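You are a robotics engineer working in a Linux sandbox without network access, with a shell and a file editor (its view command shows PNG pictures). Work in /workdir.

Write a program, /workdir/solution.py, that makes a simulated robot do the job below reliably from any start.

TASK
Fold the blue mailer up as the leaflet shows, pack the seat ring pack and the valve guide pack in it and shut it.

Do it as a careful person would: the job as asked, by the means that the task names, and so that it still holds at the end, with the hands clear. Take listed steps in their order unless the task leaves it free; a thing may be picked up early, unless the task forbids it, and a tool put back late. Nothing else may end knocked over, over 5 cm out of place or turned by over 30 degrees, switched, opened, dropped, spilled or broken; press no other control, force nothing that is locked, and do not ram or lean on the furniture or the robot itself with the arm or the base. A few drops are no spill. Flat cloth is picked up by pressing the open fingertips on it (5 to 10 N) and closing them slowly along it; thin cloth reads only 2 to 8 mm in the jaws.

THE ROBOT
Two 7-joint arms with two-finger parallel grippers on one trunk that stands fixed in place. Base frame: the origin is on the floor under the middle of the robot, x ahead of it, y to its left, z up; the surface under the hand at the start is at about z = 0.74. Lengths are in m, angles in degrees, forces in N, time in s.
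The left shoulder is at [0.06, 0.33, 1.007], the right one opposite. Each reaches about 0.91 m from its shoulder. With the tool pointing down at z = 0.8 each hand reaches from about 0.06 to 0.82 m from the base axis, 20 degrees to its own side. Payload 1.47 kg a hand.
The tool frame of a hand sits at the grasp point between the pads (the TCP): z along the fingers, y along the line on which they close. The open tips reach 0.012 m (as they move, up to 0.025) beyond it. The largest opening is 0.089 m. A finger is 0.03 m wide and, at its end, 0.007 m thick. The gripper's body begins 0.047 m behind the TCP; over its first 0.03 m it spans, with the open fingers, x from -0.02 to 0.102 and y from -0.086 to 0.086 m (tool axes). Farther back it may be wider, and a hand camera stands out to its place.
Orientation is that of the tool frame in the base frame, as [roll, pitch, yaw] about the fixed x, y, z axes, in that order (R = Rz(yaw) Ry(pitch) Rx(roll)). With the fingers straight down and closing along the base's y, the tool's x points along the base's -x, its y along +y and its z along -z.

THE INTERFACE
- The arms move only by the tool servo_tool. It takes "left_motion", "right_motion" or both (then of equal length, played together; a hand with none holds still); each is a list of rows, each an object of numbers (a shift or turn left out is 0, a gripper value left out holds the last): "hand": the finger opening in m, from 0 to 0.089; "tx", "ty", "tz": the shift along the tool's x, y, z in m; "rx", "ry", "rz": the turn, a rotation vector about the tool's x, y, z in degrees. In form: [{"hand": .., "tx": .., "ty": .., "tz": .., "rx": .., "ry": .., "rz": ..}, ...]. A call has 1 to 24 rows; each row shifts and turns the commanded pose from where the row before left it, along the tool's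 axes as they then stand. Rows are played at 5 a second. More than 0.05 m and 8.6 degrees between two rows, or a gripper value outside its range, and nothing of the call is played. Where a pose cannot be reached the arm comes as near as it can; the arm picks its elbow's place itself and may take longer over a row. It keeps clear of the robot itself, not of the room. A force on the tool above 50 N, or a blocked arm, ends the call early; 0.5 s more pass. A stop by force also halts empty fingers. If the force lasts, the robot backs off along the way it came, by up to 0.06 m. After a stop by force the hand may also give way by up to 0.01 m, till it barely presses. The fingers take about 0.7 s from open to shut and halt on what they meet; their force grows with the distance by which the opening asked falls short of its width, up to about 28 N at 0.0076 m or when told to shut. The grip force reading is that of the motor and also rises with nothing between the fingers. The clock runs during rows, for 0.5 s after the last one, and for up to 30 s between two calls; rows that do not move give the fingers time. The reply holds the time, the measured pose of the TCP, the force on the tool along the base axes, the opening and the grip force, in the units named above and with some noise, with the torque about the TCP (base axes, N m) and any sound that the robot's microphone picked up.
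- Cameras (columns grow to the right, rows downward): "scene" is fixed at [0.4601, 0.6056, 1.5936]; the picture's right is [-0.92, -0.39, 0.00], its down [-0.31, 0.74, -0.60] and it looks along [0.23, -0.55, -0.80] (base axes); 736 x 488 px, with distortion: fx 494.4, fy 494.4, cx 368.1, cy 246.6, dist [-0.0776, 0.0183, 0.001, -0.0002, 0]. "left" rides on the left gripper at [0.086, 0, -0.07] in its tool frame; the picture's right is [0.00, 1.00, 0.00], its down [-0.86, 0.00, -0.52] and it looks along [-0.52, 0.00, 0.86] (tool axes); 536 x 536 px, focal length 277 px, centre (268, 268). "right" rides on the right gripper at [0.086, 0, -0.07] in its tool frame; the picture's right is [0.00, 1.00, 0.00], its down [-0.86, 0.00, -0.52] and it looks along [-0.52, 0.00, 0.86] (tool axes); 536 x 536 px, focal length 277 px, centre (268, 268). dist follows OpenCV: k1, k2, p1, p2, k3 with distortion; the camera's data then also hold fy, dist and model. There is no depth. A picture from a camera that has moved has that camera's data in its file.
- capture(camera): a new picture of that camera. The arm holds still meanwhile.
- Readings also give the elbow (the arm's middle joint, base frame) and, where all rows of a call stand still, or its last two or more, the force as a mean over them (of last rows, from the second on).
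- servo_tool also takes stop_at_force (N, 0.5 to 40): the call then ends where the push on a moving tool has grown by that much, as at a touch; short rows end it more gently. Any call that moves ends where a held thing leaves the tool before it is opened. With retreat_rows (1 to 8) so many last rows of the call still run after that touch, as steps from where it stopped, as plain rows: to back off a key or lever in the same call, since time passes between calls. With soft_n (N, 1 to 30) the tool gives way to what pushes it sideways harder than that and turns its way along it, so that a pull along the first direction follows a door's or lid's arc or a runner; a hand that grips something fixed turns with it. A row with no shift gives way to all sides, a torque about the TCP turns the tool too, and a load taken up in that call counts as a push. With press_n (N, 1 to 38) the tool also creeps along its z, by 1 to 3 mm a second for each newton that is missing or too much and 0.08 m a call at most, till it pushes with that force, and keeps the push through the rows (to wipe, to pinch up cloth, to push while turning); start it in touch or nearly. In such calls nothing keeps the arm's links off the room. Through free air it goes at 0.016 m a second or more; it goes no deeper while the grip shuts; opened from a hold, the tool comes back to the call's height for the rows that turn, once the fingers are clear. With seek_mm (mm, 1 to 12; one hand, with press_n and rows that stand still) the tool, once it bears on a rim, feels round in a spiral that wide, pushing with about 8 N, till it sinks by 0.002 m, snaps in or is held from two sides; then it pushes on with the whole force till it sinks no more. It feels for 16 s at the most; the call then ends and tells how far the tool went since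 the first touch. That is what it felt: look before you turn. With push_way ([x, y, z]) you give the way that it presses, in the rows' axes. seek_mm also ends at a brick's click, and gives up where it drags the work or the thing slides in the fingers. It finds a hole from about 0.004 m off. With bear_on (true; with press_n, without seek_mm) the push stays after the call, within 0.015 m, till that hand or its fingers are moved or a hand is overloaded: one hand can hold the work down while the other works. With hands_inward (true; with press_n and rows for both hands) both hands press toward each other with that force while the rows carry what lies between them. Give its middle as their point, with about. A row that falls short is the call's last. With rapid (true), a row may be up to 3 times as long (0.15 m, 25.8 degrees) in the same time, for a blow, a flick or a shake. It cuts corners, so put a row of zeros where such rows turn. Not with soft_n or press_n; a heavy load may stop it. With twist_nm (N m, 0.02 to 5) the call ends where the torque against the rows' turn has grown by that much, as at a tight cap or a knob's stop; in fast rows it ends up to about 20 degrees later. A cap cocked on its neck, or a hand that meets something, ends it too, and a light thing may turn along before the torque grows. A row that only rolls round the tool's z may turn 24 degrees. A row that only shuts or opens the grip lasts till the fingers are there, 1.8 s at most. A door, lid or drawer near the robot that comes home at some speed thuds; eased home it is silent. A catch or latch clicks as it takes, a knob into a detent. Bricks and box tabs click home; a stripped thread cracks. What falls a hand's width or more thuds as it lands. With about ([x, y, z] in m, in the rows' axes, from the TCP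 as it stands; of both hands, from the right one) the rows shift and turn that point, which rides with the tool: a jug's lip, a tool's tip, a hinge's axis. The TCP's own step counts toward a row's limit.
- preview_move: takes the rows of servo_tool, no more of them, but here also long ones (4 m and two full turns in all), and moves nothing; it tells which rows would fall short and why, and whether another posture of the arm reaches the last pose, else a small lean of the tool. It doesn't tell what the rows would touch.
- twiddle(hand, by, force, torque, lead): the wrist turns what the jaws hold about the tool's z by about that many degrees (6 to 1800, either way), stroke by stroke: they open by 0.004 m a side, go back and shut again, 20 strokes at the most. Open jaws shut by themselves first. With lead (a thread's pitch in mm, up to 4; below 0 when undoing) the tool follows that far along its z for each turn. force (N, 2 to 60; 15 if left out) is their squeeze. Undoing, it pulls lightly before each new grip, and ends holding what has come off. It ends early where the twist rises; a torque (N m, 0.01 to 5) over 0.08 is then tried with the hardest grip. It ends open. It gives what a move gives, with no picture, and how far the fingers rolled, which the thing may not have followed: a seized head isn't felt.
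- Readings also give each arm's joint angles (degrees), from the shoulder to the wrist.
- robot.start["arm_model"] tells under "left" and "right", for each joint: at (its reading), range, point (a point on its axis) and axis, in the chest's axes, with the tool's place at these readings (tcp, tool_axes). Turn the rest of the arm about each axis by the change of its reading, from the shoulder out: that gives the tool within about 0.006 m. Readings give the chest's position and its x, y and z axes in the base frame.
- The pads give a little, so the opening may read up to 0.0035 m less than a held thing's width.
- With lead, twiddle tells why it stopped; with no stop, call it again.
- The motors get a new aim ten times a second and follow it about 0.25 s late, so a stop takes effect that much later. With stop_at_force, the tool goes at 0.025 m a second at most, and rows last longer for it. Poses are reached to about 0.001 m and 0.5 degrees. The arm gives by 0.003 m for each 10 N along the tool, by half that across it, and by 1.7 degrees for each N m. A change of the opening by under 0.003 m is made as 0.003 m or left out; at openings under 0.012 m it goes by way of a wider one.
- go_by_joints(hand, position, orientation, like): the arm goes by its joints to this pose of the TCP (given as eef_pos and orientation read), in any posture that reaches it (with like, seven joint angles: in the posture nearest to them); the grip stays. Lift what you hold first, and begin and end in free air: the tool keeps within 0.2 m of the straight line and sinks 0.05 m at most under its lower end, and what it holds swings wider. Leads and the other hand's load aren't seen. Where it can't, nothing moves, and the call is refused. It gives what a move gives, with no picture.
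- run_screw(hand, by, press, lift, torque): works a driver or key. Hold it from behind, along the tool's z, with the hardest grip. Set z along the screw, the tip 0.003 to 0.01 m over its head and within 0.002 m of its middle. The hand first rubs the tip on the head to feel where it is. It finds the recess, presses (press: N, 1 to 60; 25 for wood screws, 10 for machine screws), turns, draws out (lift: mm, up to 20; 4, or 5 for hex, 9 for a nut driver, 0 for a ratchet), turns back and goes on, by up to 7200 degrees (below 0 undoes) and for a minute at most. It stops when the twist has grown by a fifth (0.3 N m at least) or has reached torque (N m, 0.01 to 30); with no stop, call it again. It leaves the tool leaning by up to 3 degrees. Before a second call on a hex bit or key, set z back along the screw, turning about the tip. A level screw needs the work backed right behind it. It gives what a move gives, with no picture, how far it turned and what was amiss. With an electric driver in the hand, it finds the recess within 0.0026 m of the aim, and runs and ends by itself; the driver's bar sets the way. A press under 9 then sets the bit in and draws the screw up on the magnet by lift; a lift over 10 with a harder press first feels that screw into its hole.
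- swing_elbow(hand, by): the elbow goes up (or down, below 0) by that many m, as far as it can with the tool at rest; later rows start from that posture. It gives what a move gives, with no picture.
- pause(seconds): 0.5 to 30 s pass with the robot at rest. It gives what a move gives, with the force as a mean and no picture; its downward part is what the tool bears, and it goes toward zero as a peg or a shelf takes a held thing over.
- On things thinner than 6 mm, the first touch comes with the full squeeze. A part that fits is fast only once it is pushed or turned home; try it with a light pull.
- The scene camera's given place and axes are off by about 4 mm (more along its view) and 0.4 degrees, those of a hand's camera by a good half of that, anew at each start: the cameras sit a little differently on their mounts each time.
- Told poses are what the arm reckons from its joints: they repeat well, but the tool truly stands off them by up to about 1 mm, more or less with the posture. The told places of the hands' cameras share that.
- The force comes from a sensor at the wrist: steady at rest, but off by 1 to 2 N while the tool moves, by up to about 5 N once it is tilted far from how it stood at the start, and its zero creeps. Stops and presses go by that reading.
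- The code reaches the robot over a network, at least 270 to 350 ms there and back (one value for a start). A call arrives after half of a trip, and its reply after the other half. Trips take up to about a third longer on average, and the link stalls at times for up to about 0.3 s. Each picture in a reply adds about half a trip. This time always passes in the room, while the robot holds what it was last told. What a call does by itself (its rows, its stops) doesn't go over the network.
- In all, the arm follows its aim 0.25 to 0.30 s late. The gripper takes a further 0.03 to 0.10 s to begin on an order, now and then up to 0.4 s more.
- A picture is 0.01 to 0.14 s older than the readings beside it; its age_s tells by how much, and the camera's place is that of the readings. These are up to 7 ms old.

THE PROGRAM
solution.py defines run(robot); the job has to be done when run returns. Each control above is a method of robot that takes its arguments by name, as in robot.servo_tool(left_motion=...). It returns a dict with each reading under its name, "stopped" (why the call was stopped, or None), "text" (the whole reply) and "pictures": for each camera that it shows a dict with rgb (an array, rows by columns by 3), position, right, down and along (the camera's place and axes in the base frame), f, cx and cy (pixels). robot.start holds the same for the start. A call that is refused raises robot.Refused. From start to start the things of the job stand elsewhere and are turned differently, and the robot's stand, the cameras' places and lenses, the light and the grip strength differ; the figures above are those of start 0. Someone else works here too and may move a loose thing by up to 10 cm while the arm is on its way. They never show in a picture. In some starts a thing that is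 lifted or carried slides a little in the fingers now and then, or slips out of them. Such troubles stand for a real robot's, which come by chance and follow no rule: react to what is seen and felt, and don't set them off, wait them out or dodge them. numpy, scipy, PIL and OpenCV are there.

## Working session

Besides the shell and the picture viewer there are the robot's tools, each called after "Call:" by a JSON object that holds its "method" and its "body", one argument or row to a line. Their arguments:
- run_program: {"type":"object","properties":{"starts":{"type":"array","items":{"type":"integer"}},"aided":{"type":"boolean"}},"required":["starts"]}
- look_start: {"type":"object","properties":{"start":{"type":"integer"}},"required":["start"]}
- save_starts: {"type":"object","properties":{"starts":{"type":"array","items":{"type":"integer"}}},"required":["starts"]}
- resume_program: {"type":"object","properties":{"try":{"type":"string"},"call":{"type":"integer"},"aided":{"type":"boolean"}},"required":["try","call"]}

Start 0 reads:
t: 0.0
left_eef_pos: [0.4015, 0.2322, 1.0772]
left_orientation: [180.0, 0.1, -179.9]
left_ft_force: [0.0, 0.0, 0.0]
left_ft_torque: [0.0, 0.0, 0.0]
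left_width: 0.0887
left_gripper_force: 0.2
left_joint angles: [83.3, -41.4, -46.2, 120.5, -28.7, 90.7, -135.1]
left_elbow: [0.0781, 0.5, 1.2512]
right_eef_pos: [0.4904, -0.1046, 1.0399]
right_orientation: [-180.0, 0.0, 179.9]
right_ft_force: [0.0, 0.0, 0.0]
right_ft_torque: [0.0, 0.0, 0.0]
right_width: 0.0887
right_gripper_force: 0.1
right_joint angles: [23.2, 1.3, 4.5, 103.4, -0.1, 75.3, -152.2]
right_elbow: [0.112, -0.3031, 1.299]
chest position: [-0.0001, 0.0001, 1.0072]
chest axes: [[1.0, -0.0004, 0.0], [0.0004, 1.0, 0.0], [0.0, 0.0, 1.0]]
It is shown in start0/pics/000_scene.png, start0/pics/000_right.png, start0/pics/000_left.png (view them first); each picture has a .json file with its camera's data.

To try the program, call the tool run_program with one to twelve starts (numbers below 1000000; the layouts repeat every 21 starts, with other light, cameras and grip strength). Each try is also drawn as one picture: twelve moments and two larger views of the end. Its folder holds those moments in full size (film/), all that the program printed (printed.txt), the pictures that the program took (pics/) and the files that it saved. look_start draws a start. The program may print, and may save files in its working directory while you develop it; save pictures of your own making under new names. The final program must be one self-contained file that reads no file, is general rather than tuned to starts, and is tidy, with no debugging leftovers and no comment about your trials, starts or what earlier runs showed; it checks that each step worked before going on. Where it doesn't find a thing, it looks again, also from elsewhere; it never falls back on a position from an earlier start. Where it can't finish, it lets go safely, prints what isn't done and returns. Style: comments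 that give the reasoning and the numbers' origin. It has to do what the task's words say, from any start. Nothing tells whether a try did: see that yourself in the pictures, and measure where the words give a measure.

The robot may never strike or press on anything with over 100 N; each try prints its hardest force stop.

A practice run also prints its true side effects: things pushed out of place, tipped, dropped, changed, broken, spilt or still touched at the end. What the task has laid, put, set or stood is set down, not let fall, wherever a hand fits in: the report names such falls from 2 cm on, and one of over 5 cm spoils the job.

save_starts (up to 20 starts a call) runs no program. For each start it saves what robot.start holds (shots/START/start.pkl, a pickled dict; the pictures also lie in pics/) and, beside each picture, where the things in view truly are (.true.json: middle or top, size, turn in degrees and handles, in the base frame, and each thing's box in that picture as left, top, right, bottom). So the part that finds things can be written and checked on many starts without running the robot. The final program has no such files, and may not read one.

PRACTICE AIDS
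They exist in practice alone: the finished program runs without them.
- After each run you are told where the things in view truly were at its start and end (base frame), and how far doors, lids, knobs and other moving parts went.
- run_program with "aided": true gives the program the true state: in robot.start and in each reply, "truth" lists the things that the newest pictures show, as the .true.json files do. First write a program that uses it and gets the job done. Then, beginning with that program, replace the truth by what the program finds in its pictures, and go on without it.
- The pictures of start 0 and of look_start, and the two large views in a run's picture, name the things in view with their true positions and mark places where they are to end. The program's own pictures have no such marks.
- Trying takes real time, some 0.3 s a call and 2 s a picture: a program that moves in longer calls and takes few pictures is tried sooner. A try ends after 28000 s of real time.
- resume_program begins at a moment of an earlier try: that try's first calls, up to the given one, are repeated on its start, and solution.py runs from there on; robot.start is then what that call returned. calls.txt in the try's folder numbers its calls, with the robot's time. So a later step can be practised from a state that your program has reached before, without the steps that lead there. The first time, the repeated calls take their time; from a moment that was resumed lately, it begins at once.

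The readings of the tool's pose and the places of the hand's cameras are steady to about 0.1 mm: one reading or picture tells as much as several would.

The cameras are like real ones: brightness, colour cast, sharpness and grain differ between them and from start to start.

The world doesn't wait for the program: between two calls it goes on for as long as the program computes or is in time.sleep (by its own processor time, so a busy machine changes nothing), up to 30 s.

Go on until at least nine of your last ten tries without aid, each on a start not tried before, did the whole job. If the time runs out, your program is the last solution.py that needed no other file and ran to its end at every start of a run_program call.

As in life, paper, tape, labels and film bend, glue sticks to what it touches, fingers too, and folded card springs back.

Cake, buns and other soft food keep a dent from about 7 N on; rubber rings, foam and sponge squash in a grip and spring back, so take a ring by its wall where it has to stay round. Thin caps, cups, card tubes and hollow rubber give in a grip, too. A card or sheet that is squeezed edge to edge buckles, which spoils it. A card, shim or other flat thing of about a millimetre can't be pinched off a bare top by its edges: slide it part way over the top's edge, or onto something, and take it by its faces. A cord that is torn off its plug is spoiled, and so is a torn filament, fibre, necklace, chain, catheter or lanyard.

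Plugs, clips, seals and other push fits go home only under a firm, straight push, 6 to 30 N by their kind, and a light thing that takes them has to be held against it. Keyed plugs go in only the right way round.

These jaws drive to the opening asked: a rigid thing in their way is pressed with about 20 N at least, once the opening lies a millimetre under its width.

```bash
cd /workdir; ls -laR . | head -50; for f in start0/pics/*.json; do echo $f; cat $f; echo; done; nproc; free -g; python3 -V
```

```text
.:
total 16
drwxr-xr-x  4 agent agent 4096 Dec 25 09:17 .
drwxr-xr-x 22 root  root  4096 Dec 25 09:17 ..
drwxr-xr-x  2 agent agent 4096 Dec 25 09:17 pics
drwxr-xr-x  3 agent agent 4096 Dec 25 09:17 start0

./pics:
total 8
drwxr-xr-x 2 agent agent 4096 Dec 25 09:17 .
drwxr-xr-x 4 agent agent 4096 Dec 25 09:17 ..

./start0:
total 12
drwxr-xr-x 3 agent agent 4096 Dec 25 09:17 .
drwxr-xr-x 4 agent agent 4096 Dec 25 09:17 ..
drwxr-xr-x 2 agent agent 4096 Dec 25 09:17 pics

./start0/pics:
total 1408
drwxr-xr-x 2 agent agent   4096 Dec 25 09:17 .
drwxr-xr-x 3 agent agent   4096 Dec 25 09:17 ..
-rw-r--r-- 1 agent agent    195 Jan  1  1970 000_left.json
-rw-r--r-- 1 agent agent 410257 Jan  1  1970 000_left.png
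-rw-r--r-- 1 agent agent    195 Jan  1  1970 000_right.json
-rw-r--r-- 1 agent agent 462624 Jan  1  1970 000_right.png
-rw-r--r-- 1 agent agent    277 Jan  1  1970 000_scene.json
-rw-r--r-- 1 agent agent 542608 Jan  1  1970 000_scene.png
start0/pics/000_left.json
{"position": [0.3157, 0.2316, 1.1458], "right": [-0.0016, 1.0, 0.0015], "down": [0.8545, 0.0006, 0.5195], "along": [0.5195, 0.0022, -0.8545], "f": 277.4, "cx": 268.0, "cy": 268.0, "age_s": 0.028}
start0/pics/000_right.json
{"position": [0.4052, -0.1046, 1.1104], "right": [0.0014, 1.0, 0.001], "down": [0.8557, -0.0018, 0.5175], "along": [0.5175, 0.0001, -0.8557], "f": 277.4, "cx": 268.0, "cy": 268.0, "age_s": 0.034}
start0/pics/000_scene.json
{"position": [0.4601, 0.6056, 1.5936], "right": [-0.9213, -0.3889, 0.0], "down": [-0.3113, 0.7372, -0.5996], "along": [0.2332, -0.5524, -0.8003], "f": 494.4, "cx": 368.1, "cy": 246.6, "fy": 494.4, "dist": [-0.0776, 0.0183, 0.001, -0.0002, 0], "model": "radial", "age_s": 0.109}
2
               total        used        free      shared  buff/cache   available
Mem:               3           0           3           0           0           3
Swap:              0           0           0
Python 3.13.15
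```

View /workdir/start0/pics/000_scene.png

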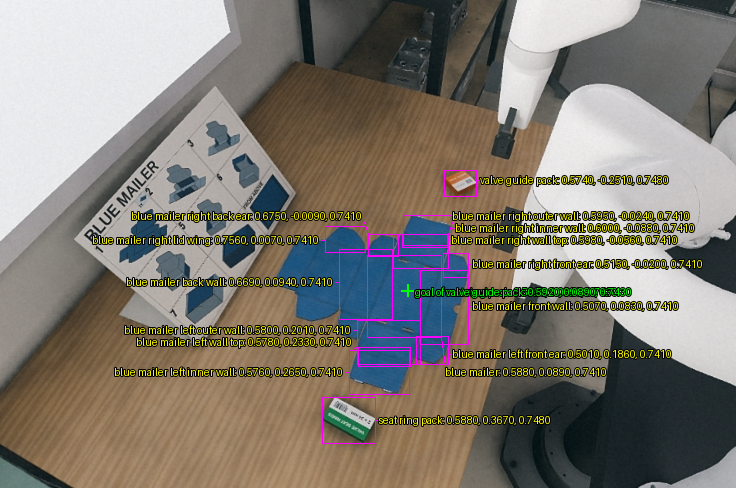

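View /workdir/start0/pics/000_right.png

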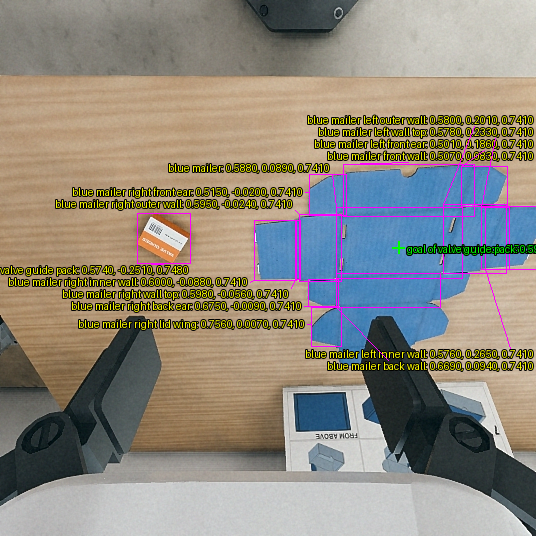

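View /workdir/start0/pics/000_left.png

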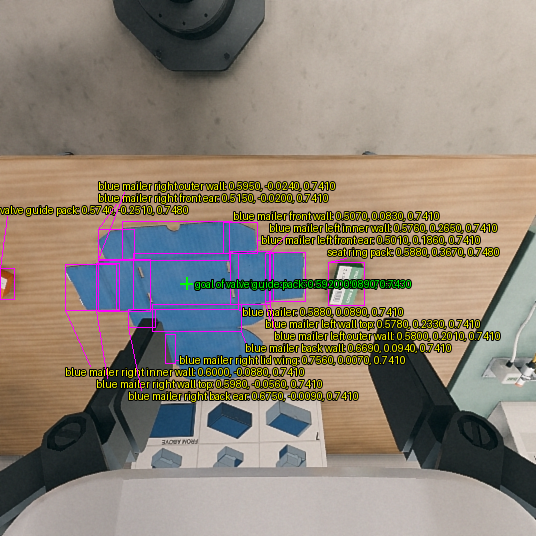

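Call:
{"method": "save_starts", "body": {
  "starts": [0,1,2,3,4,5,6,7,8,9,10,11,12,13,14,15,16,17,18,19]
}}

```text
shots/0: start.pkl, pics/000_scene.true.json, pics/000_right.true.json, pics/000_left.true.json
shots/1: start.pkl, pics/000_scene.true.json, pics/000_right.true.json, pics/000_left.true.json
shots/2: start.pkl, pics/000_scene.true.json, pics/000_right.true.json, pics/000_left.true.json
shots/3: start.pkl, pics/000_scene.true.json, pics/000_right.true.json, pics/000_left.true.json
shots/4: start.pkl, pics/000_scene.true.json, pics/000_right.true.json, pics/000_left.true.json
shots/5: start.pkl, pics/000_scene.true.json, pics/000_right.true.json, pics/000_left.true.json
shots/6: start.pkl, pics/000_scene.true.json, pics/000_right.true.json, pics/000_left.true.json
shots/7: start.pkl, pics/000_scene.true.json, pics/000_right.true.json, pics/000_left.true.json
shots/8: start.pkl, pics/000_scene.true.json, pics/000_right.true.json, pics/000_left.true.json
shots/9: start.pkl, pics/000_scene.true.json, pics/000_right.true.json, pics/000_left.true.json
shots/10: start.pkl, pics/000_scene.true.json, pics/000_right.true.json, pics/000_left.true.json
shots/11: start.pkl, pics/000_scene.true.json, pics/000_right.true.json, pics/000_left.true.json
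shots/12: start.pkl, pics/000_scene.true.json, pics/000_right.true.json, pics/000_left.true.json
shots/13: start.pkl, pics/000_scene.true.json, pics/000_right.true.json, pics/000_left.true.json
shots/14: start.pkl, pics/000_scene.true.json, pics/000_right.true.json, pics/000_left.true.json
shots/15: start.pkl, pics/000_scene.true.json, pics/000_right.true.json, pics/000_left.true.json
shots/16: start.pkl, pics/000_scene.true.json, pics/000_right.true.json, pics/000_left.true.json
shots/17: start.pkl, pics/000_scene.true.json, pics/000_right.true.json, pics/000_left.true.json
shots/18: start.pkl, pics/000_scene.true.json, pics/000_right.true.json, pics/000_left.true.json
shots/19: start.pkl, pics/000_scene.true.json, pics/000_right.true.json, pics/000_left.true.json
```

Call:
{"method": "look_start", "body": {
  "start": 1
}}

```text
t: 0.0
left_eef_pos: [0.4093, 0.2145, 1.0628]
left_orientation: [179.9, -0.1, 179.9]
left_ft_force: [0.0, 0.0, 0.0]
left_ft_torque: [0.0, 0.0, 0.0]
left_width: 0.0889
left_gripper_force: 0.1
left_joint angles: [37.4, -22.5, -15.6, 122.4, -6.0, 79.5, -156.0]
left_elbow: [0.017, 0.381, 1.297]
right_eef_pos: [0.4364, -0.1542, 1.032]
right_orientation: [-180.0, 0.0, 179.9]
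right_ft_force: [0.0, 0.0, 0.0]
right_ft_torque: [0.0, 0.0, 0.0]
right_width: 0.0889
right_gripper_force: 0.0
right_joint angles: [83.1, -20.5, -50.2, 118.6, -16.1, 75.4, -141.0]
right_elbow: [0.091, -0.4051, 1.293]
chest position: [0.0001, -0.0003, 1.0069]
chest axes: [[1.0, -0.0004, 0.0], [0.0004, 1.0, 0.0], [0.0, 0.0, 1.0]]
pictures: runs/002_start1/pics/000_scene.png, runs/002_start1/pics/000_right.png, runs/002_start1/pics/000_left.png
```

```bash
cd /workdir; ls shots/0 shots/0/pics runs/*; cat shots/0/pics/000_scene.true.json; echo; python3 -c "
import pickle
d=pickle.load(open('shots/0/start.pkl','rb'))
for k,v in d.items():
    if k=='pictures':
        for c,p in v.items(): print(c,{a:(b if a!='rgb' else b.shape) for a,b in p.items()})
    else: print(k,v)
"; pip list 2>/dev/null
```

```text
runs/002_start1:
pics

shots/0:
pics
start.pkl

shots/0/pics:
000_left.json
000_left.png
000_left.true.json
000_right.json
000_right.png
000_right.true.json
000_scene.json
000_scene.png
000_scene.true.json
{"time_s": 0.0, "things": [{"name": "blue mailer", "centre": [0.588, 0.089, 0.741], "size": [0.166, 0.105, 0.003], "yaw": -86.0, "tilt": 0, "foot_top_z": [0.74, 0.743], "box": [367, 255, 441, 337]}, {"name": "seat ring pack", "centre": [0.588, 0.367, 0.748], "size": [0.08, 0.042, 0.016], "yaw": -5.0, "tilt": 0, "foot_top_z": [0.74, 0.756], "box": [322, 397, 375, 443]}, {"name": "blue mailer inside", "top": [0.592, 0.089, 0.743], "size": [0.122, 0.078], "yaw": -86.0}, {"name": "valve guide pack", "centre": [0.574, -0.251, 0.748], "size": [0.056, 0.05, 0.017], "yaw": -126.0, "tilt": 0, "foot_top_z": [0.74, 0.757], "box": [444, 170, 476, 196]}, {"name": "blue mailer right front ear", "centre": [0.515, -0.02, 0.741], "handles": [[0.52, -0.037, 0.741]], "moves": "turns", "axis":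 [-1.0, -0.07, 0.0], "pivot": [0.511, 0.003, 0.741], "now": -0.0, "shut_open": [90.0, 0.0], "box": [443, 253, 468, 277]}, {"name": "blue mailer right inner wall", "centre": [0.6, -0.088, 0.741], "handles": [[0.601, -0.108, 0.741]], "moves": "turns", "axis": [-1.0, -0.07, 0.0], "pivot": [0.598, -0.059, 0.741], "now": 0.0, "shut_open": [90.0, 0.0], "box": [403, 215, 451, 245]}, {"name": "blue mailer right wall top", "centre": [0.598, -0.056, 0.741], "moves": "turns", "axis": [-1.0, -0.07, 0.0], "pivot": [0.597, -0.052, 0.741], "now": 0.0, "shut_open": [90.0, 0.0], "box": [402, 234, 447, 247]}, {"name": "blue mailer right outer wall", "centre": [0.595, -0.024, 0.741], "moves": "turns", "axis": [-1.0, -0.07, 0.0], "pivot": [0.593, 0.005, 0.741], "now": -0.0, "shut_open": [90.0, 0.0], "box": [393, 234, 448, 268]}, {"name": "blue mailer front wall", "centre": [0.507, 0.083, 0.741], "moves": "turns", "axis": [-0.07, 1.0, 0.0], "pivot": [0.535, 0.085, 0.741], "now": 0.0, "shut_open": [90.0, 0.0], "box": [420, 270, 468, 344]}, {"name": "blue mailer left front ear", "centre": [0.501, 0.186, 0.741], "handles": [[0.504, 0.203, 0.741]], "moves": "turns", "axis": [1.0, 0.07, 0.0], "pivot": [0.5, 0.163, 0.741], "now": -0.0, "shut_open": [90.0, 0.0], "box": [416, 336, 448, 364]}, {"name": "blue mailer right back ear", "centre": [0.675, -0.009, 0.741], "handles": [[0.672, -0.026, 0.741]], "moves": "turns", "axis": [-1.0, -0.07, 0.0], "pivot": [0.675, 0.014, 0.741], "now": 0.0, "shut_open": [90.0, 0.0], "box": [368, 234, 398, 256]}, {"name": "blue mailer left wall top", "centre": [0.578, 0.233, 0.741], "moves": "turns", "axis": [1.0, 0.07, 0.0], "pivot": [0.578, 0.229, 0.741], "now": 0.0, "shut_open": [90.0, 0.0], "box": [358, 347, 410, 366]}, {"name": "blue mailer left inner wall", "centre":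 [0.576, 0.265, 0.741], "handles": [[0.575, 0.285, 0.741]], "moves": "turns", "axis": [1.0, 0.07, 0.0], "pivot": [0.578, 0.236, 0.741], "now": 0.0, "shut_open": [90.0, 0.0], "box": [349, 350, 409, 394]}, {"name": "blue mailer left outer wall", "centre": [0.58, 0.201, 0.741], "moves": "turns", "axis": [1.0, 0.07, 0.0], "pivot": [0.582, 0.172, 0.741], "now": -0.0, "shut_open": [90.0, 0.0], "box": [357, 320, 420, 364]}, {"name": "blue mailer back wall", "centre": [0.669, 0.094, 0.741], "moves": "turns", "axis": [0.07, -1.0, 0.0], "pivot": [0.64, 0.092, 0.741], "now": -0.0, "shut_open": [90.0, 0.0], "box": [339, 249, 392, 319]}, {"name": "blue mailer right lid wing", "centre": [0.756, 0.007, 0.741], "handles": [[0.768, -0.013, 0.741]], "moves": "turns", "axis": [-1.0, -0.07, 0.0], "pivot": [0.752, 0.027, 0.741], "now": 0.0, "shut_open": [90.0, 0.0], "box": [325, 226, 365, 252]}]}
stopped None
text t: 0.0
left_eef_pos: [0.4015, 0.2322, 1.0772]
left_orientation: [180.0, 0.1, -179.9]
left_ft_force: [0.0, 0.0, 0.0]
left_ft_torque: [0.0, 0.0, 0.0]
left_width: 0.0887
left_gripper_force: 0.2
left_joint angles: [83.3, -41.4, -46.2, 120.5, -28.7, 90.7, -135.1]
left_elbow: [0.0781, 0.5, 1.2512]
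right_eef_pos: [0.4904, -0.1046, 1.0399]
right_orientation: [-180.0, 0.0, 179.9]
right_ft_force: [0.0, 0.0, 0.0]
right_ft_torque: [0.0, 0.0, 0.0]
right_width: 0.0887
right_gripper_force: 0.1
right_joint angles: [23.2, 1.3, 4.5, 103.4, -0.1, 75.3, -152.2]
right_elbow: [0.112, -0.3031, 1.299]
chest position: [-0.0001, 0.0001, 1.0072]
chest axes: [[1.0, -0.0004, 0.0], [0.0004, 1.0, 0.0], [0.0, 0.0, 1.0]]
t 0.0
left_eef_pos [0.4015, 0.2322, 1.0772]
left_orientation [180.0, 0.1, -179.9]
left_ft_force [0.0, 0.0, 0.0]
left_ft_torque [0.0, 0.0, 0.0]
left_width 0.0887
left_gripper_force 0.2
left_joint angles [83.3, -41.4, -46.2, 120.5, -28.7, 90.7, -135.1]
left_elbow [0.0781, 0.5, 1.2512]
right_eef_pos [0.4904, -0.1046, 1.0399]
right_orientation [-180.0, 0.0, 179.9]
right_ft_force [0.0, 0.0, 0.0]
right_ft_torque [0.0, 0.0, 0.0]
right_width 0.0887
right_gripper_force 0.1
right_joint angles [23.2, 1.3, 4.5, 103.4, -0.1, 75.3, -152.2]
right_elbow [0.112, -0.3031, 1.299]
chest position [-0.0001, 0.0001, 1.0072]
chest axes [[1.0, -0.0004, 0.0], [0.0004, 1.0, 0.0], [0.0, 0.0, 1.0]]
scene {'position': array([0.4601, 0.6056, 1.5936]), 'right': array([-0.9213, -0.3889,  0.    ]), 'down': array([-0.3113,  0.7372, -0.5996]), 'along': array([ 0.2332, -0.5524, -0.8003]), 'f': 494.4, 'cx': 368.1, 'cy': 246.6, 'fy': 494.4, 'dist': array([-0.0776,  0.0183,  0.001 , -0.0002,  0.    ]), 'model': 'radial', 'age_s': 0.109, 'rgb': (488, 736, 3)}
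right {'position': array([ 0.4052, -0.1046,  1.1104]), 'right': array([0.0014, 1.    , 0.001 ]), 'down': array([ 0.8557, -0.0018,  0.5175]), 'along': array([ 5.175e-01,  1.000e-04, -8.557e-01]), 'f': 277.4, 'cx': 268.0, 'cy': 268.0, 'age_s': 0.034, 'rgb': (536, 536, 3)}
left {'position': array([0.3157, 0.2316, 1.1458]), 'right': array([-0.0016,  1.    ,  0.0015]), 'down': array([8.545e-01, 6.000e-04, 5.195e-01]), 'along': array([ 0.5195,  0.0022, -0.8545]), 'f': 277.4, 'cx': 268.0, 'cy': 268.0, 'age_s': 0.028, 'rgb': (536, 536, 3)}
arm_model {'left': {'at': [83.27, -41.42, -46.23, 120.48, -28.66, 90.73, -135.13], 'range': [[-175.0, 175.0], [-116.0, 118.0], [-175.0, 175.0], [-3.0, 181.0], [-175.0, 175.0], [-95.0, 178.0], [-175.0, 175.0]], 'point': [[0.06, 0.33, 0.0], [0.06, 0.33, 0.0], [0.0373, 0.5225, 0.2197], [0.0781, 0.4999, 0.2437], [0.3466, 0.2856, 0.3166], [0.3466, 0.2856, 0.3166], [0.4008, 0.2321, 0.2197]], 'axis': [[0.0, 0.0, -1.0], [0.9931, 0.1172, 0.0], [0.0775, -0.657, -0.7499], [0.6236, 0.6188, -0.4777], [-0.7097, 0.7044, -0.0141], [0.7044, 0.7098, 0.002], [-0.0024, -0.0005, 1.0]], 'slides': [False, False, False, False, False, False, False], 'tcp': [0.4011, 0.2322, 0.0699], 'tool_axes': [[-1.0, -0.0016, -0.0024], [-0.0016, 1.0, 0.0005], [0.0024, 0.0005, -1.0]]}, 'right': {'at': [23.19, 1.3, 4.53, 103.41, -0.1, 75.3, -152.18], 'range': [[-175.0, 175.0], [-116.0, 118.0], [-175.0, 175.0], [-3.0, 181.0], [-175.0, 175.0], [-95.0, 178.0], [-175.0, 175.0]], 'point': [[0.06, -0.33, 0.0], [0.06, -0.33, 0.0], [0.0661, -0.3274, 0.2929], [0.1126, -0.303, 0.2917], [0.4233, -0.1397, 0.2797], [0.4233, -0.1397, 0.2797], [0.4905, -0.1044, 0.1827]], 'axis': [[0.0, 0.0, 1.0], [-0.3937, 0.9192, 0.0], [0.0209, 0.0089, 0.9997], [-0.4651, 0.8853, 0.0018], [0.856, 0.4502, -0.2539], [-0.4655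, 0.8851, 0.0], [-0.0002, -0.0001, -1.0]], 'slides': [False, False, False, False, False, False, False], 'tcp': [0.4905, -0.1044, 0.0329], 'tool_axes': [[-1.0, 0.0014, 0.0002], [0.0014, 1.0, -0.0001], [-0.0002, -0.0001, -1.0]]}}
```

View /workdir/runs/002_start1/pics/000_scene.png

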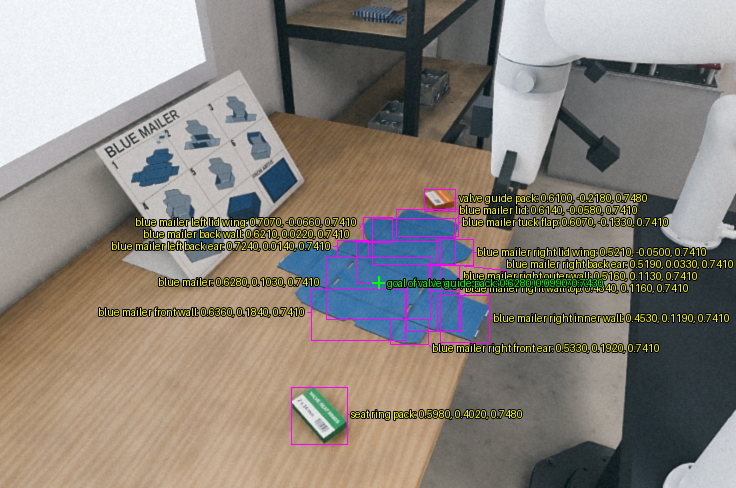

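```bash
cd /workdir; cat > ov.py <<'E'
import json,pickle,numpy as np,cv2
ims=[]
for s in range(20):
    T={}
    for c in ['scene','right','left']:
        for t in json.load(open(f'shots/{s}/pics/000_{c}.true.json'))['things']: T[t['name']]=t
    d=pickle.load(open(f'shots/{s}/start.pkl','rb'))
    print(s,[(n[:10],T[n]['centre'],T[n]['size'],T[n]['yaw']) for n in ['blue mailer','seat ring pack','valve guide pack'] if n in T],[n for n in T if not n.startswith('blue') and 'pack' not in n], len(T))
    if 'blue mailer back wall' in T: print('   back', T['blue mailer back wall']['centre'], d['pictures']['scene']['position'])
    ims.append(cv2.resize(d['pictures']['scene']['rgb'][:,:,::-1],(490,325),interpolation=cv2.INTER_AREA))
cv2.imwrite('pics/ov.png',np.vstack([np.hstack(ims[i*4:i*4+4]) for i in range(5)]))
E
python3 ov.py
```

```text
0 [('blue maile', [0.588, 0.089, 0.741], [0.166, 0.105, 0.003], -86.0), ('seat ring ', [0.588, 0.367, 0.748], [0.08, 0.042, 0.016], -5.0), ('valve guid', [0.574, -0.251, 0.748], [0.056, 0.05, 0.017], -126.0)] [] 16
   back [0.669, 0.094, 0.741] [0.4601 0.6056 1.5936]
1 [('blue maile', [0.628, 0.103, 0.741], [0.166, 0.105, 0.003], 175.0), ('seat ring ', [0.598, 0.402, 0.748], [0.08, 0.042, 0.016], 154.0), ('valve guid', [0.61, -0.218, 0.748], [0.056, 0.05, 0.017], 135.0)] [] 16
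   back [0.621, 0.022, 0.741] [0.3521 0.7732 1.4078]
2 [('blue maile', [0.537, -0.014, 0.741], [0.166, 0.105, 0.003], -121.0), ('seat ring ', [0.609, 0.274, 0.748], [0.08, 0.042, 0.016], -83.0), ('valve guid', [0.591, -0.291, 0.748], [0.056, 0.05, 0.017], -166.0)] [] 16
   back [0.607, -0.056, 0.741] [0.5933 0.6572 1.4959]
3 [('blue maile', [0.578, 0.183, 0.741], [0.166, 0.105, 0.003], -120.0), ('seat ring ', [0.569, 0.422, 0.748], [0.08, 0.042, 0.016], -152.0), ('valve guid', [0.559, -0.172, 0.748], [0.056, 0.05, 0.017], 140.0)] [] 16
   back [0.649, 0.142, 0.741] [ 0.3891 -0.9171  1.5524]
4 [('blue maile', [0.573, 0.007, 0.741], [0.166, 0.105, 0.003], -64.0), ('seat ring ', [0.566, 0.3, 0.748], [0.08, 0.042, 0.016], 155.0), ('valve guid', [0.576, -0.297, 0.748], [0.056, 0.05, 0.017], -145.0)] [] 16
   back [0.646, 0.044, 0.741] [ 0.3987 -0.6724  1.4742]
5 [('blue maile', [0.487, 0.059, 0.741], [0.166, 0.105, 0.003], -76.0), ('seat ring ', [0.549, 0.328, 0.748], [0.08, 0.042, 0.016], 125.0), ('valve guid', [0.566, -0.239, 0.748], [0.056, 0.05, 0.017], -136.0)] [] 16
   back [0.566, 0.079, 0.741] [ 0.1799 -0.3094  1.6088]
6 [('blue maile', [0.598, 0.06, 0.741], [0.166, 0.105, 0.003], -145.0), ('seat ring ', [0.59, 0.333, 0.748], [0.08, 0.042, 0.016], 32.0), ('valve guid', [0.596, -0.251, 0.748], [0.056, 0.05, 0.017], 13.0)] [] 11
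7 [('blue maile', [0.541, 0.053, 0.741], [0.166, 0.105, 0.003], -70.0), ('seat ring ', [0.558, 0.325, 0.748], [0.08, 0.042, 0.016], -87.0), ('valve guid', [0.49, -0.277, 0.748], [0.056, 0.05, 0.017], 11.0)] [] 16
   back [0.618, 0.08, 0.741] [0.0702 0.9099 1.6736]
8 [('blue maile', [0.534, -0.029, 0.741], [0.166, 0.105, 0.003], 19.0), ('seat ring ', [0.522, 0.375, 0.748], [0.08, 0.042, 0.016], -79.0), ('valve guid', [0.515, -0.26, 0.748], [0.056, 0.05, 0.017], -85.0)] [] 16
   back [0.507, 0.049, 0.741] [ 0.5486 -0.9112  1.7802]
9 [('blue maile', [0.552, 0.039, 0.741], [0.166, 0.105, 0.003], -71.0), ('seat ring ', [0.67, 0.307, 0.748], [0.08, 0.042, 0.016], -76.0), ('valve guid', [0.594, -0.258, 0.748], [0.056, 0.05, 0.017], 38.0)] [] 4
10 [('blue maile', [0.536, -0.079, 0.742], [0.166, 0.105, 0.003], -83.0), ('seat ring ', [0.518, 0.28, 0.748], [0.08, 0.042, 0.016], -133.0), ('valve guid', [0.516, -0.324, 0.748], [0.056, 0.05, 0.017], -141.0)] [] 16
   back [0.617, -0.069, 0.742] [0.4863 0.875  1.8349]
11 [('blue maile', [0.557, -0.12, 0.741], [0.166, 0.105, 0.003], -60.0), ('seat ring ', [0.6, 0.276, 0.748], [0.08, 0.042, 0.016], 117.0), ('valve guid', [0.608, -0.404, 0.748], [0.056, 0.05, 0.017], 81.0)] [] 13
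   back [0.628, -0.08, 0.741] [ 0.2256 -0.8213  1.605 ]
12 [('blue maile', [0.498, -0.029, 0.741], [0.166, 0.105, 0.003], -70.0), ('seat ring ', [0.545, 0.272, 0.748], [0.08, 0.042, 0.016], 92.0), ('valve guid', [0.592, -0.339, 0.748], [0.056, 0.05, 0.017], 136.0)] [] 16
   back [0.575, -0.002, 0.741] [0.1157 0.5686 1.3504]
13 [('blue maile', [0.453, -0.072, 0.741], [0.166, 0.105, 0.003], -106.0), ('seat ring ', [0.542, 0.298, 0.748], [0.08, 0.042, 0.016], 38.0), ('valve guid', [0.516, -0.335, 0.748], [0.056, 0.05, 0.017], -24.0)] [] 16
   back [0.531, -0.094, 0.741] [0.3176 0.6233 1.4734]
14 [('blue maile', [0.44, 0.065, 0.741], [0.166, 0.105, 0.003], -59.0), ('seat ring ', [0.495, 0.361, 0.748], [0.08, 0.042, 0.016], 54.0), ('valve guid', [0.526, -0.215, 0.748], [0.056, 0.05, 0.017], 1.0)] [] 16
   back [0.51, 0.108, 0.741] [0.5632 0.6608 1.6028]
15 [('blue maile', [0.524, 0.014, 0.741], [0.166, 0.105, 0.003], -80.0), ('seat ring ', [0.603, 0.374, 0.748], [0.08, 0.042, 0.016], -40.0), ('valve guid', [0.61, -0.277, 0.748], [0.056, 0.05, 0.017], -108.0)] [] 16
16 [('blue maile', [0.577, -0.025, 0.741], [0.166, 0.105, 0.003], -123.0), ('seat ring ', [0.616, 0.241, 0.748], [0.08, 0.042, 0.016], -98.0), ('valve guid', [0.64, -0.357, 0.748], [0.056, 0.05, 0.017], -151.0)] [] 16
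   back [0.645, -0.07, 0.741] [ 0.6506 -0.8462  1.3403]
17 [('blue maile', [0.521, -0.019, 0.741], [0.166, 0.105, 0.003], -41.0), ('seat ring ', [0.599, 0.285, 0.748], [0.08, 0.042, 0.016], -161.0), ('valve guid', [0.567, -0.284, 0.748], [0.056, 0.05, 0.017], 137.0)] [] 16
   back [0.575, 0.042, 0.741] [0.6159 0.7167 1.435 ]
18 [('blue maile', [0.493, -0.064, 0.741], [0.166, 0.105, 0.003], -67.0), ('seat ring ', [0.542, 0.222, 0.748], [0.08, 0.042, 0.016], -178.0), ('valve guid', [0.546, -0.328, 0.748], [0.056, 0.05, 0.017], -164.0)] [] 16
19 [('blue maile', [0.619, 0.129, 0.741], [0.166, 0.105, 0.003], -72.0), ('seat ring ', [0.66, 0.369, 0.748], [0.08, 0.042, 0.016], 36.0), ('valve guid', [0.629, -0.207, 0.748], [0.056, 0.05, 0.017], 132.0)] [] 16
   back [0.696, 0.155, 0.741] [0.5443 1.2551 2.0904]
```

View /workdir/pics/ov.png

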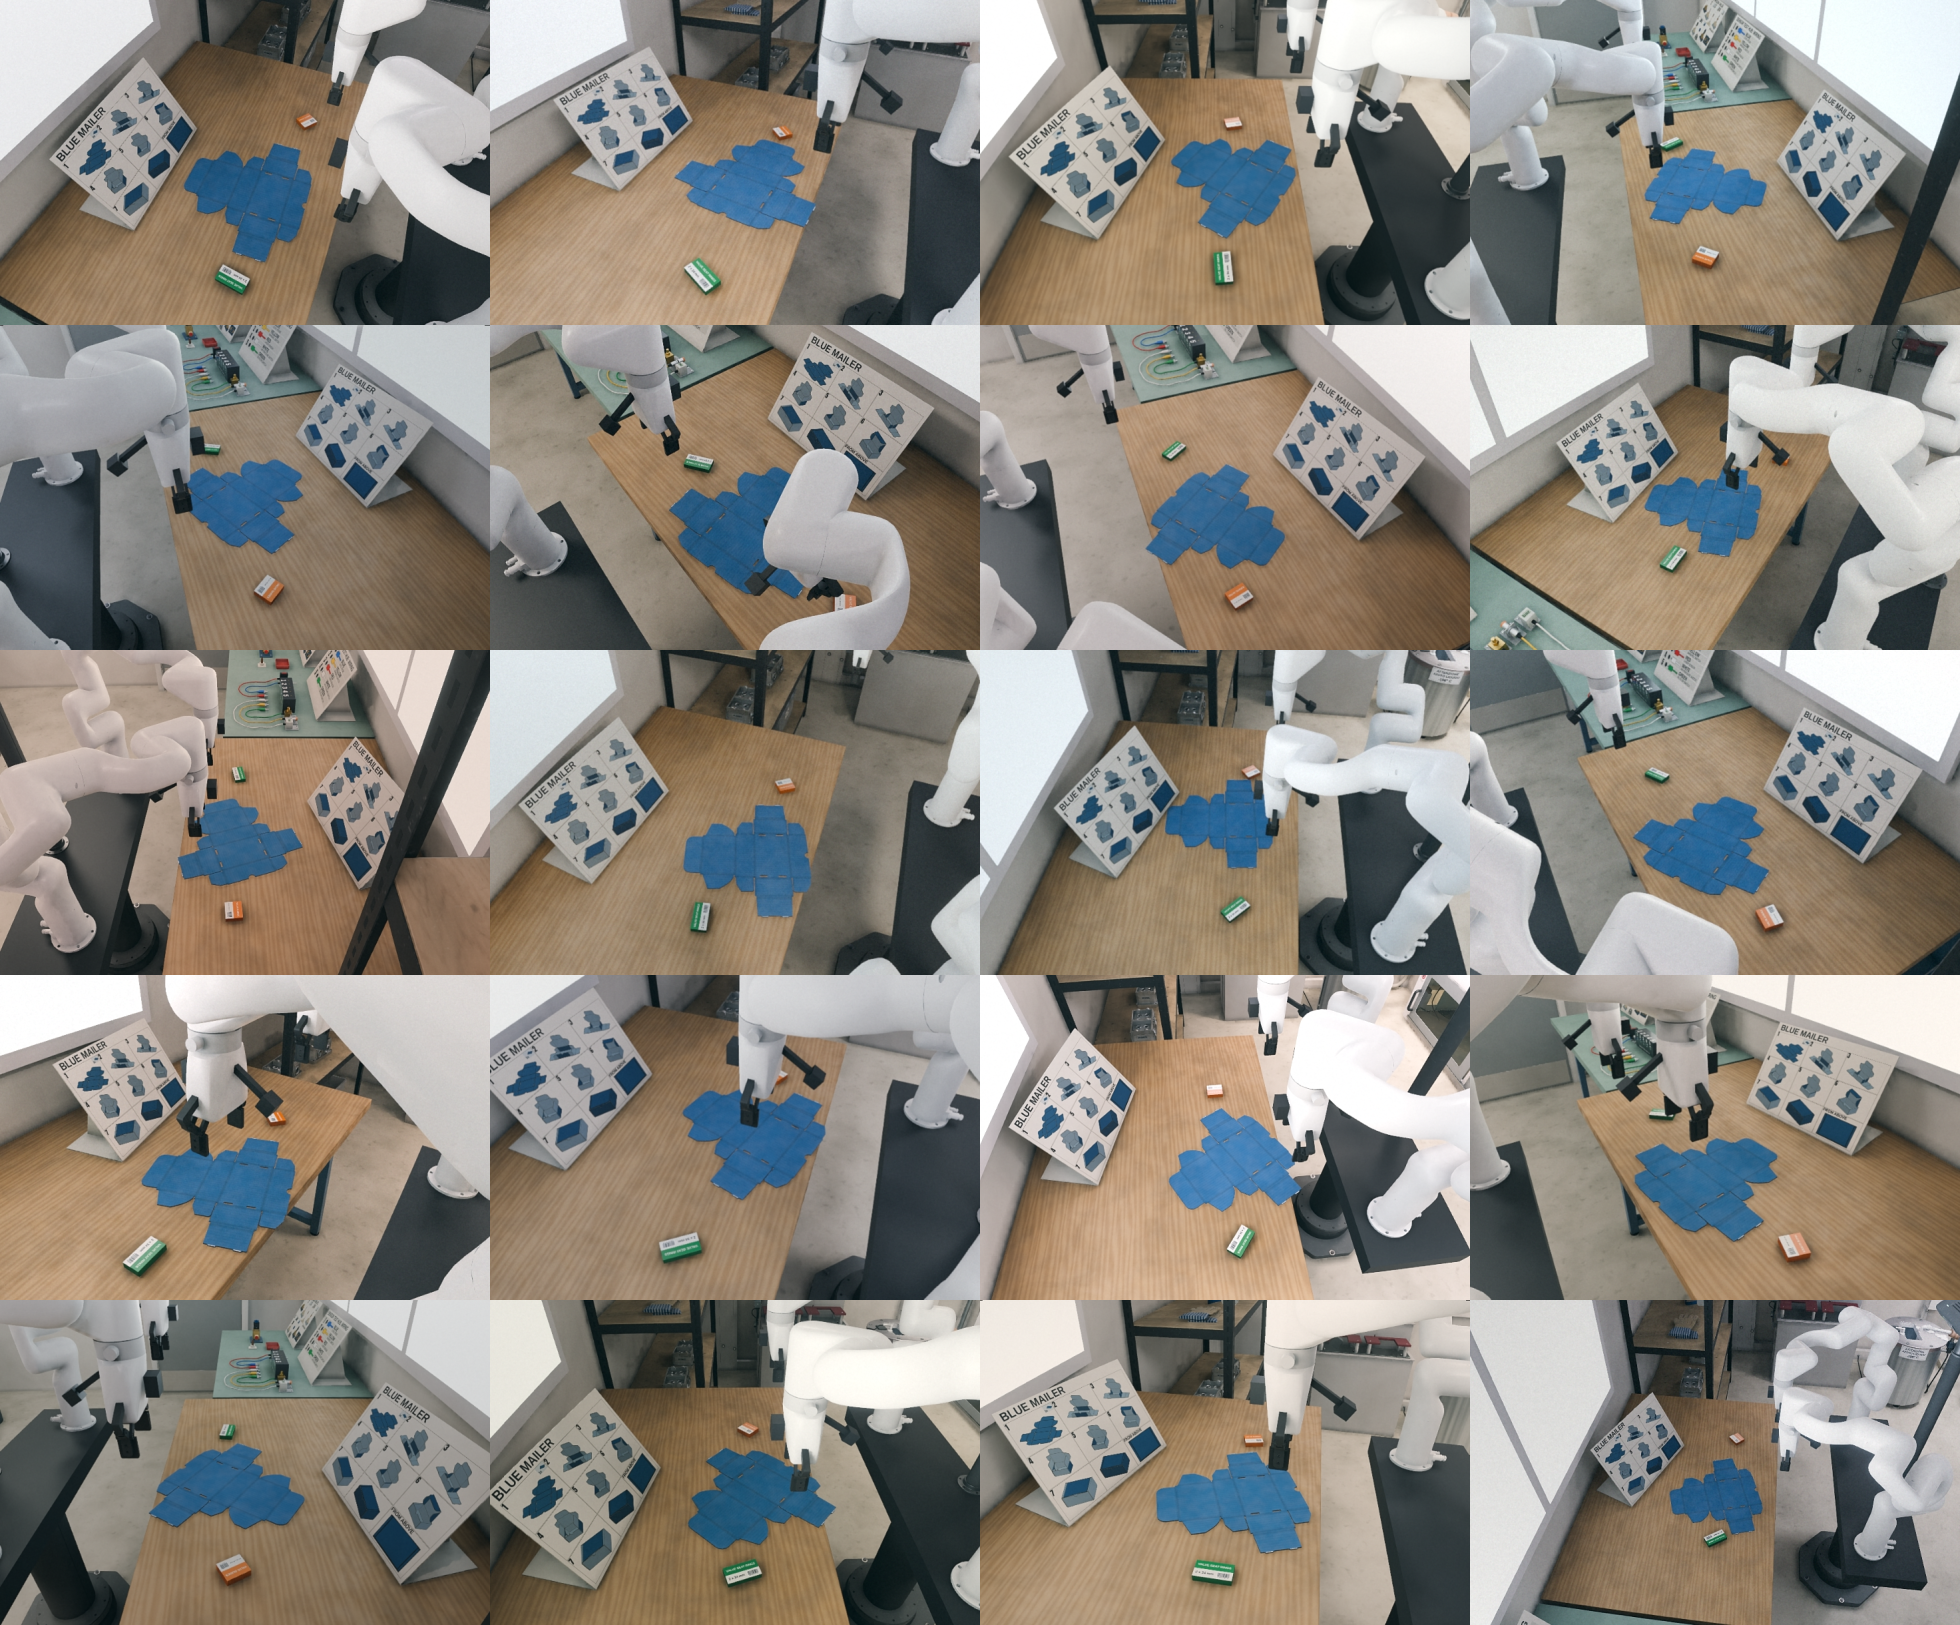

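```bash
cd /workdir; cat > lib0.py <<'E'
import numpy as np, cv2, json
from scipy.spatial.transform import Rotation as Rot

def Rm(rpy): return Rot.from_euler('xyz', rpy, degrees=True).as_matrix()
def rpy(R): return [float(a) for a in Rot.from_matrix(R).as_euler('xyz', degrees=True)]
def Rax(ax, deg):
    ax=np.array(ax,float); return Rot.from_rotvec(ax/np.linalg.norm(ax)*np.radians(deg)).as_matrix()
DOWN=np.diag([-1.,1,-1])
class Bot:
    def __init__(s, robot):
        s.r=robot; s.last=robot.start
        s.cmd={h:(np.array(robot.start[h+'_eef_pos'],float),Rm(robot.start[h+'_orientation'])) for h in('left','right')}
    def meas(s,h): return np.array(s.last[h+'_eef_pos'],float),Rm(s.last[h+'_orientation'])
    def rows(s,h,p,R,step=0.045,ang=8,n=None):
        p0,R0=s.cmd[h]; p=np.array(p,float)
        rv=Rot.from_matrix(R0.T@R).as_rotvec()
        if n is None: n=max(1,int(np.ceil(max(np.linalg.norm(p-p0)/step,np.degrees(np.linalg.norm(rv))/ang))))
        out=[];Rc=R0
        for i in range(n):
            d=Rc.T@((p-p0)/n); r=np.degrees(rv/n)
            out.append(dict(tx=d[0],ty=d[1],tz=d[2],rx=r[0],ry=r[1],rz=r[2]))
            Rc=Rc@Rot.from_rotvec(rv/n).as_matrix()
        s.cmd[h]=(p,R)
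        return [{k:float(v) for k,v in r.items()} for r in out]
    def move(s,h,p,R,hand=None,step=0.045,**kw):
        rows=s.rows(h,p,R,step)
        if hand is not None: rows[0]['hand']=hand
        for i in range(0,len(rows),24):
            s.last=s.r.servo_tool(**{h+'_motion':rows[i:i+24]},**kw)
            if s.last['stopped']: print('stopped',s.last['stopped']); s.cmd[h]=s.meas(h); break
        return s.last
E
cat lib0.py > solution.py; cat >> solution.py <<'E'
def run(robot):
    b=Bot(robot)
    print(robot.start.keys())
    print(json.dumps(robot.start.get('truth')))
    r=b.move('left',[0.35,0.40,1.05],DOWN)
    print(r['text']); print(r.keys(), r['pictures'].keys())
    for p,R in [([0.60,0.09,1.0],Rax([0,1,0],-20)@DOWN),([0.70,0.05,0.95],Rax([0,1,0],-15)@DOWN),([0.78,0.05,0.92],Rax([0,1,0],-15)@DOWN),([0.66,0.09,0.98],Rax([0,1,0],31)@DOWN),([0.60,0.09,0.86],Rax([0,1,0],31)@DOWN),([0.76,0.09,0.86],Rax([0,1,0],31)@DOWN),([0.60,-0.04,0.82],Rax([0,1,0],31)@DOWN)]:
        r=b.move('right',p,R)
        print(r['text'])
        r=robot.capture(camera='right')
        print(r.keys())
        for t in r.get('truth',[]): print(t)
E
```

```text
(no output)
```

Call:
{"method": "run_program", "body": {
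  "starts": [0],
  "aided": true
}}

```text
start 0: the program ran to its end; ended at 19 s after 15 calls; force stops 0; side effects: none; picture: runs/003_start0/film.png
truly, at the start (base frame, m): blue mailer middle [0.588, 0.089, 0.741], turned -86.0 degrees; seat ring pack middle [0.588, 0.367, 0.748], turned -5.0 degrees; blue mailer inside top [0.592, 0.089, 0.743], turned -86.0 degrees; valve guide pack middle [0.574, -0.251, 0.748], turned -126.0 degrees; blue mailer right front ear middle [0.515, -0.02, 0.741], turned to -0.0 degrees (shut 90.0, open 0.0); blue mailer right inner wall middle [0.6, -0.088, 0.741], turned to 0.0 degrees (shut 90.0, open 0.0); blue mailer right wall top middle [0.598, -0.056, 0.741], turned to 0.0 degrees (shut 90.0, open 0.0); blue mailer right outer wall middle [0.595, -0.024, 0.741], turned to -0.0 degrees (shut 90.0, open 0.0); blue mailer front wall middle [0.507, 0.083, 0.741], turned to 0.0 degrees (shut 90.0, open 0.0); blue mailer left front ear middle [0.501, 0.186, 0.741], turned to -0.0 degrees (shut 90.0, open 0.0); blue mailer right back ear middle [0.675, -0.009, 0.741], turned to 0.0 degrees (shut 90.0, open 0.0); blue mailer left wall top middle [0.578, 0.233, 0.741], turned to 0.0 degrees (shut 90.0, open 0.0); blue mailer left inner wall middle [0.576, 0.265, 0.741], turned to 0.0 degrees (shut 90.0, open 0.0); blue mailer left outer wall middle [0.58, 0.201, 0.741], turned to -0.0 degrees (shut 90.0, open 0.0); blue mailer back wall middle [0.669, 0.094, 0.741], turned to -0.0 degrees (shut 90.0, open 0.0); blue mailer right lid wing middle [0.756, 0.007, 0.741], turned to 0.0 degrees (shut 90.0, open 0.0)
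truly, at the end (base frame, m): blue mailer middle [0.588, 0.089, 0.741], turned -86.0 degrees; seat ring pack middle [0.588, 0.367, 0.748], turned -5.0 degrees; blue mailer inside top [0.592, 0.089, 0.743], turned -86.0 degrees; valve guide pack middle [0.574, -0.251, 0.748], turned -126.0 degrees; blue mailer right inner wall middle [0.6, -0.088, 0.741], turned to 0.0 degrees (shut 90.0, open 0.0); blue mailer right wall top middle [0.598, -0.056, 0.741], turned to 0.0 degrees (shut 90.0, open 0.0); blue mailer right outer wall middle [0.595, -0.024, 0.741], turned to -0.0 degrees (shut 90.0, open 0.0); blue mailer right back ear middle [0.675, -0.009, 0.741], turned to 0.0 degrees (shut 90.0, open 0.0); blue mailer right front ear middle [0.515, -0.02, 0.741], turned to -0.0 degrees (shut 90.0, open 0.0); blue mailer right lid wing middle [0.756, 0.007, 0.741], turned to 0.0 degrees (shut 90.0, open 0.0); blue mailer back wall middle [0.669, 0.094, 0.741], turned to -0.0 degrees (shut 90.0, open 0.0); blue mailer lid middle [0.749, 0.099, 0.741], turned to -0.0 degrees (shut 90.0, open 0.0); blue mailer front wall middle [0.507, 0.083, 0.741], turned to 0.0 degrees (shut 90.0, open 0.0); blue mailer tuck flap middle [0.825, 0.105, 0.741], turned to -0.0 degrees (shut 90.0, open 0.0); blue mailer left back ear middle [0.661, 0.197, 0.741], turned to 0.0 degrees (shut 90.0, open 0.0); blue mailer left outer wall middle [0.58, 0.201, 0.741], turned to -0.0 degrees (shut 90.0, open 0.0)
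truly, parts that move: blue mailer right front ear turns from 90 (shut) to 0 (open) degrees: -0 at the start, -0 to -0 on the way, -0 at the end; blue mailer right inner wall turns from 90 (shut) to 0 (open) degrees: 0 at the start, 0 to 0 on the way, 0 at the end; blue mailer right wall top turns from 90 (shut) to 0 (open) degrees: 0 at the start, 0 to 0 on the way, 0 at the end; blue mailer right outer wall turns from 90 (shut) to 0 (open) degrees: -0 at the start, -0 to -0 on the way, -0 at the end; blue mailer front wall turns from 90 (shut) to 0 (open) degrees: 0 at the start, 0 to 0 on the way, 0 at the end; blue mailer left front ear turns from 90 (shut) to 0 (open) degrees: -0 at the start, -0 to -0 on the way, -0 at the end; blue mailer right back ear turns from 90 (shut) to 0 (open) degrees: 0 at the start, 0 to 0 on the way, 0 at the end; blue mailer left wall top turns from 90 (shut) to 0 (open) degrees: 0 at the start, 0 to 0 on the way, 0 at the end
6.0, 'tilt': 0, 'foot_top_z': [0.74, 0.757]}
{'name': 'blue mailer right inner wall', 'centre': [0.6, -0.088, 0.741], 'handles': [[0.601, -0.108, 0.741]], 'moves': 'turns', 'axis': [-1.0, -0.07, 0.0], 'pivot': [0.598, -0.059, 0.741], 'now': 0.0, 'shut_open': [90.0, 0.0]}
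{'name': 'blue mailer right wall top', 'centre': [0.598, -0.056, 0.741], 'moves': 'turns', 'axis': [-1.0, -0.07, 0.0], 'pivot': [0.597, -0.052, 0.741], 'now': 0.0, 'shut_open': [90.0, 0.0]}
{'name': 'blue mailer right outer wall', 'centre': [0.595, -0.024, 0.741], 'moves': 'turns', 'axis': [-1.0, -0.07, 0.0], 'pivot': [0.593, 0.005, 0.741], 'now': -0.0, 'shut_open': [90.0, 0.0]}
{'name': 'blue mailer right back ear', 'centre': [0.675, -0.009, 0.741], 'handles': [[0.672, -0.026, 0.741]], 'moves': 'turns', 'axis': [-1.0, -0.07, 0.0], 'pivot': [0.675, 0.014, 0.741], 'now': 0.0, 'shut_open': [90.0, 0.0]}
{'name': 'blue mailer right front ear', 'centre': [0.515, -0.02, 0.741], 'handles': [[0.52, -0.037, 0.741]], 'moves': 'turns', 'axis': [-1.0, -0.07, 0.0], 'pivot': [0.511, 0.003, 0.741], 'now': -0.0, 'shut_open': [90.0, 0.0]}
{'name': 'blue mailer right lid wing', 'centre': [0.756, 0.007, 0.741], 'handles': [[0.768, -0.013, 0.741]], 'moves': 'turns', 'axis': [-1.0, -0.07, 0.0], 'pivot': [0.752, 0.027, 0.741], 'now': 0.0, 'shut_open': [90.0, 0.0]}
{'name': 'blue mailer back wall', 'centre': [0.669, 0.094, 0.741], 'moves': 'turns', 'axis': [0.07, -1.0, 0.0], 'pivot': [0.64, 0.092, 0.741], 'now': -0.0, 'shut_open': [90.0, 0.0]}
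{'name': 'blue mailer lid', 'centre': [0.749, 0.099, 0.741], 'moves': 'turns', 'axis': [0.07, -1.0, 0.0], 'pivot': [0.698, 0.096, 0.741], 'now': -0.0, 'shut_open': [90.0, 0.0]}
{'name': 'blue mailer front wall', 'centre': [0.507, 0.083, 0.741], 'moves': 'turns', 'axis': [-0.07, 1.0, 0.0], 'pivot': [0.535, 0.085, 0.741], 'now': 0.0, 'shut_open': [90.0, 0.0]}
{'name': 'blue mailer tuck flap', 'centre': [0.825, 0.105, 0.741], 'handles': [[0.843, 0.106, 0.741]], 'moves': 'turns', 'axis': [0.07, -1.0, 0.0], 'pivot': [0.799, 0.103, 0.741], 'now': -0.0, 'shut_open': [90.0, 0.0]}
{'name': 'blue mailer left back ear', 'centre': [0.661, 0.197, 0.741], 'handles': [[0.656, 0.214, 0.741]], 'moves': 'turns', 'axis': [1.0, 0.07, 0.0], 'pivot': [0.665, 0.174, 0.741], 'now': 0.0, 'shut_open': [90.0, 0.0]}
{'name': 'blue mailer left outer wall', 'centre': [0.58, 0.201, 0.741], 'moves': 'turns', 'axis': [1.0, 0.07, 0.0], 'pivot': [0.582, 0.172, 0.741], 'now': -0.0, 'shut_open': [90.0, 0.0]}
```

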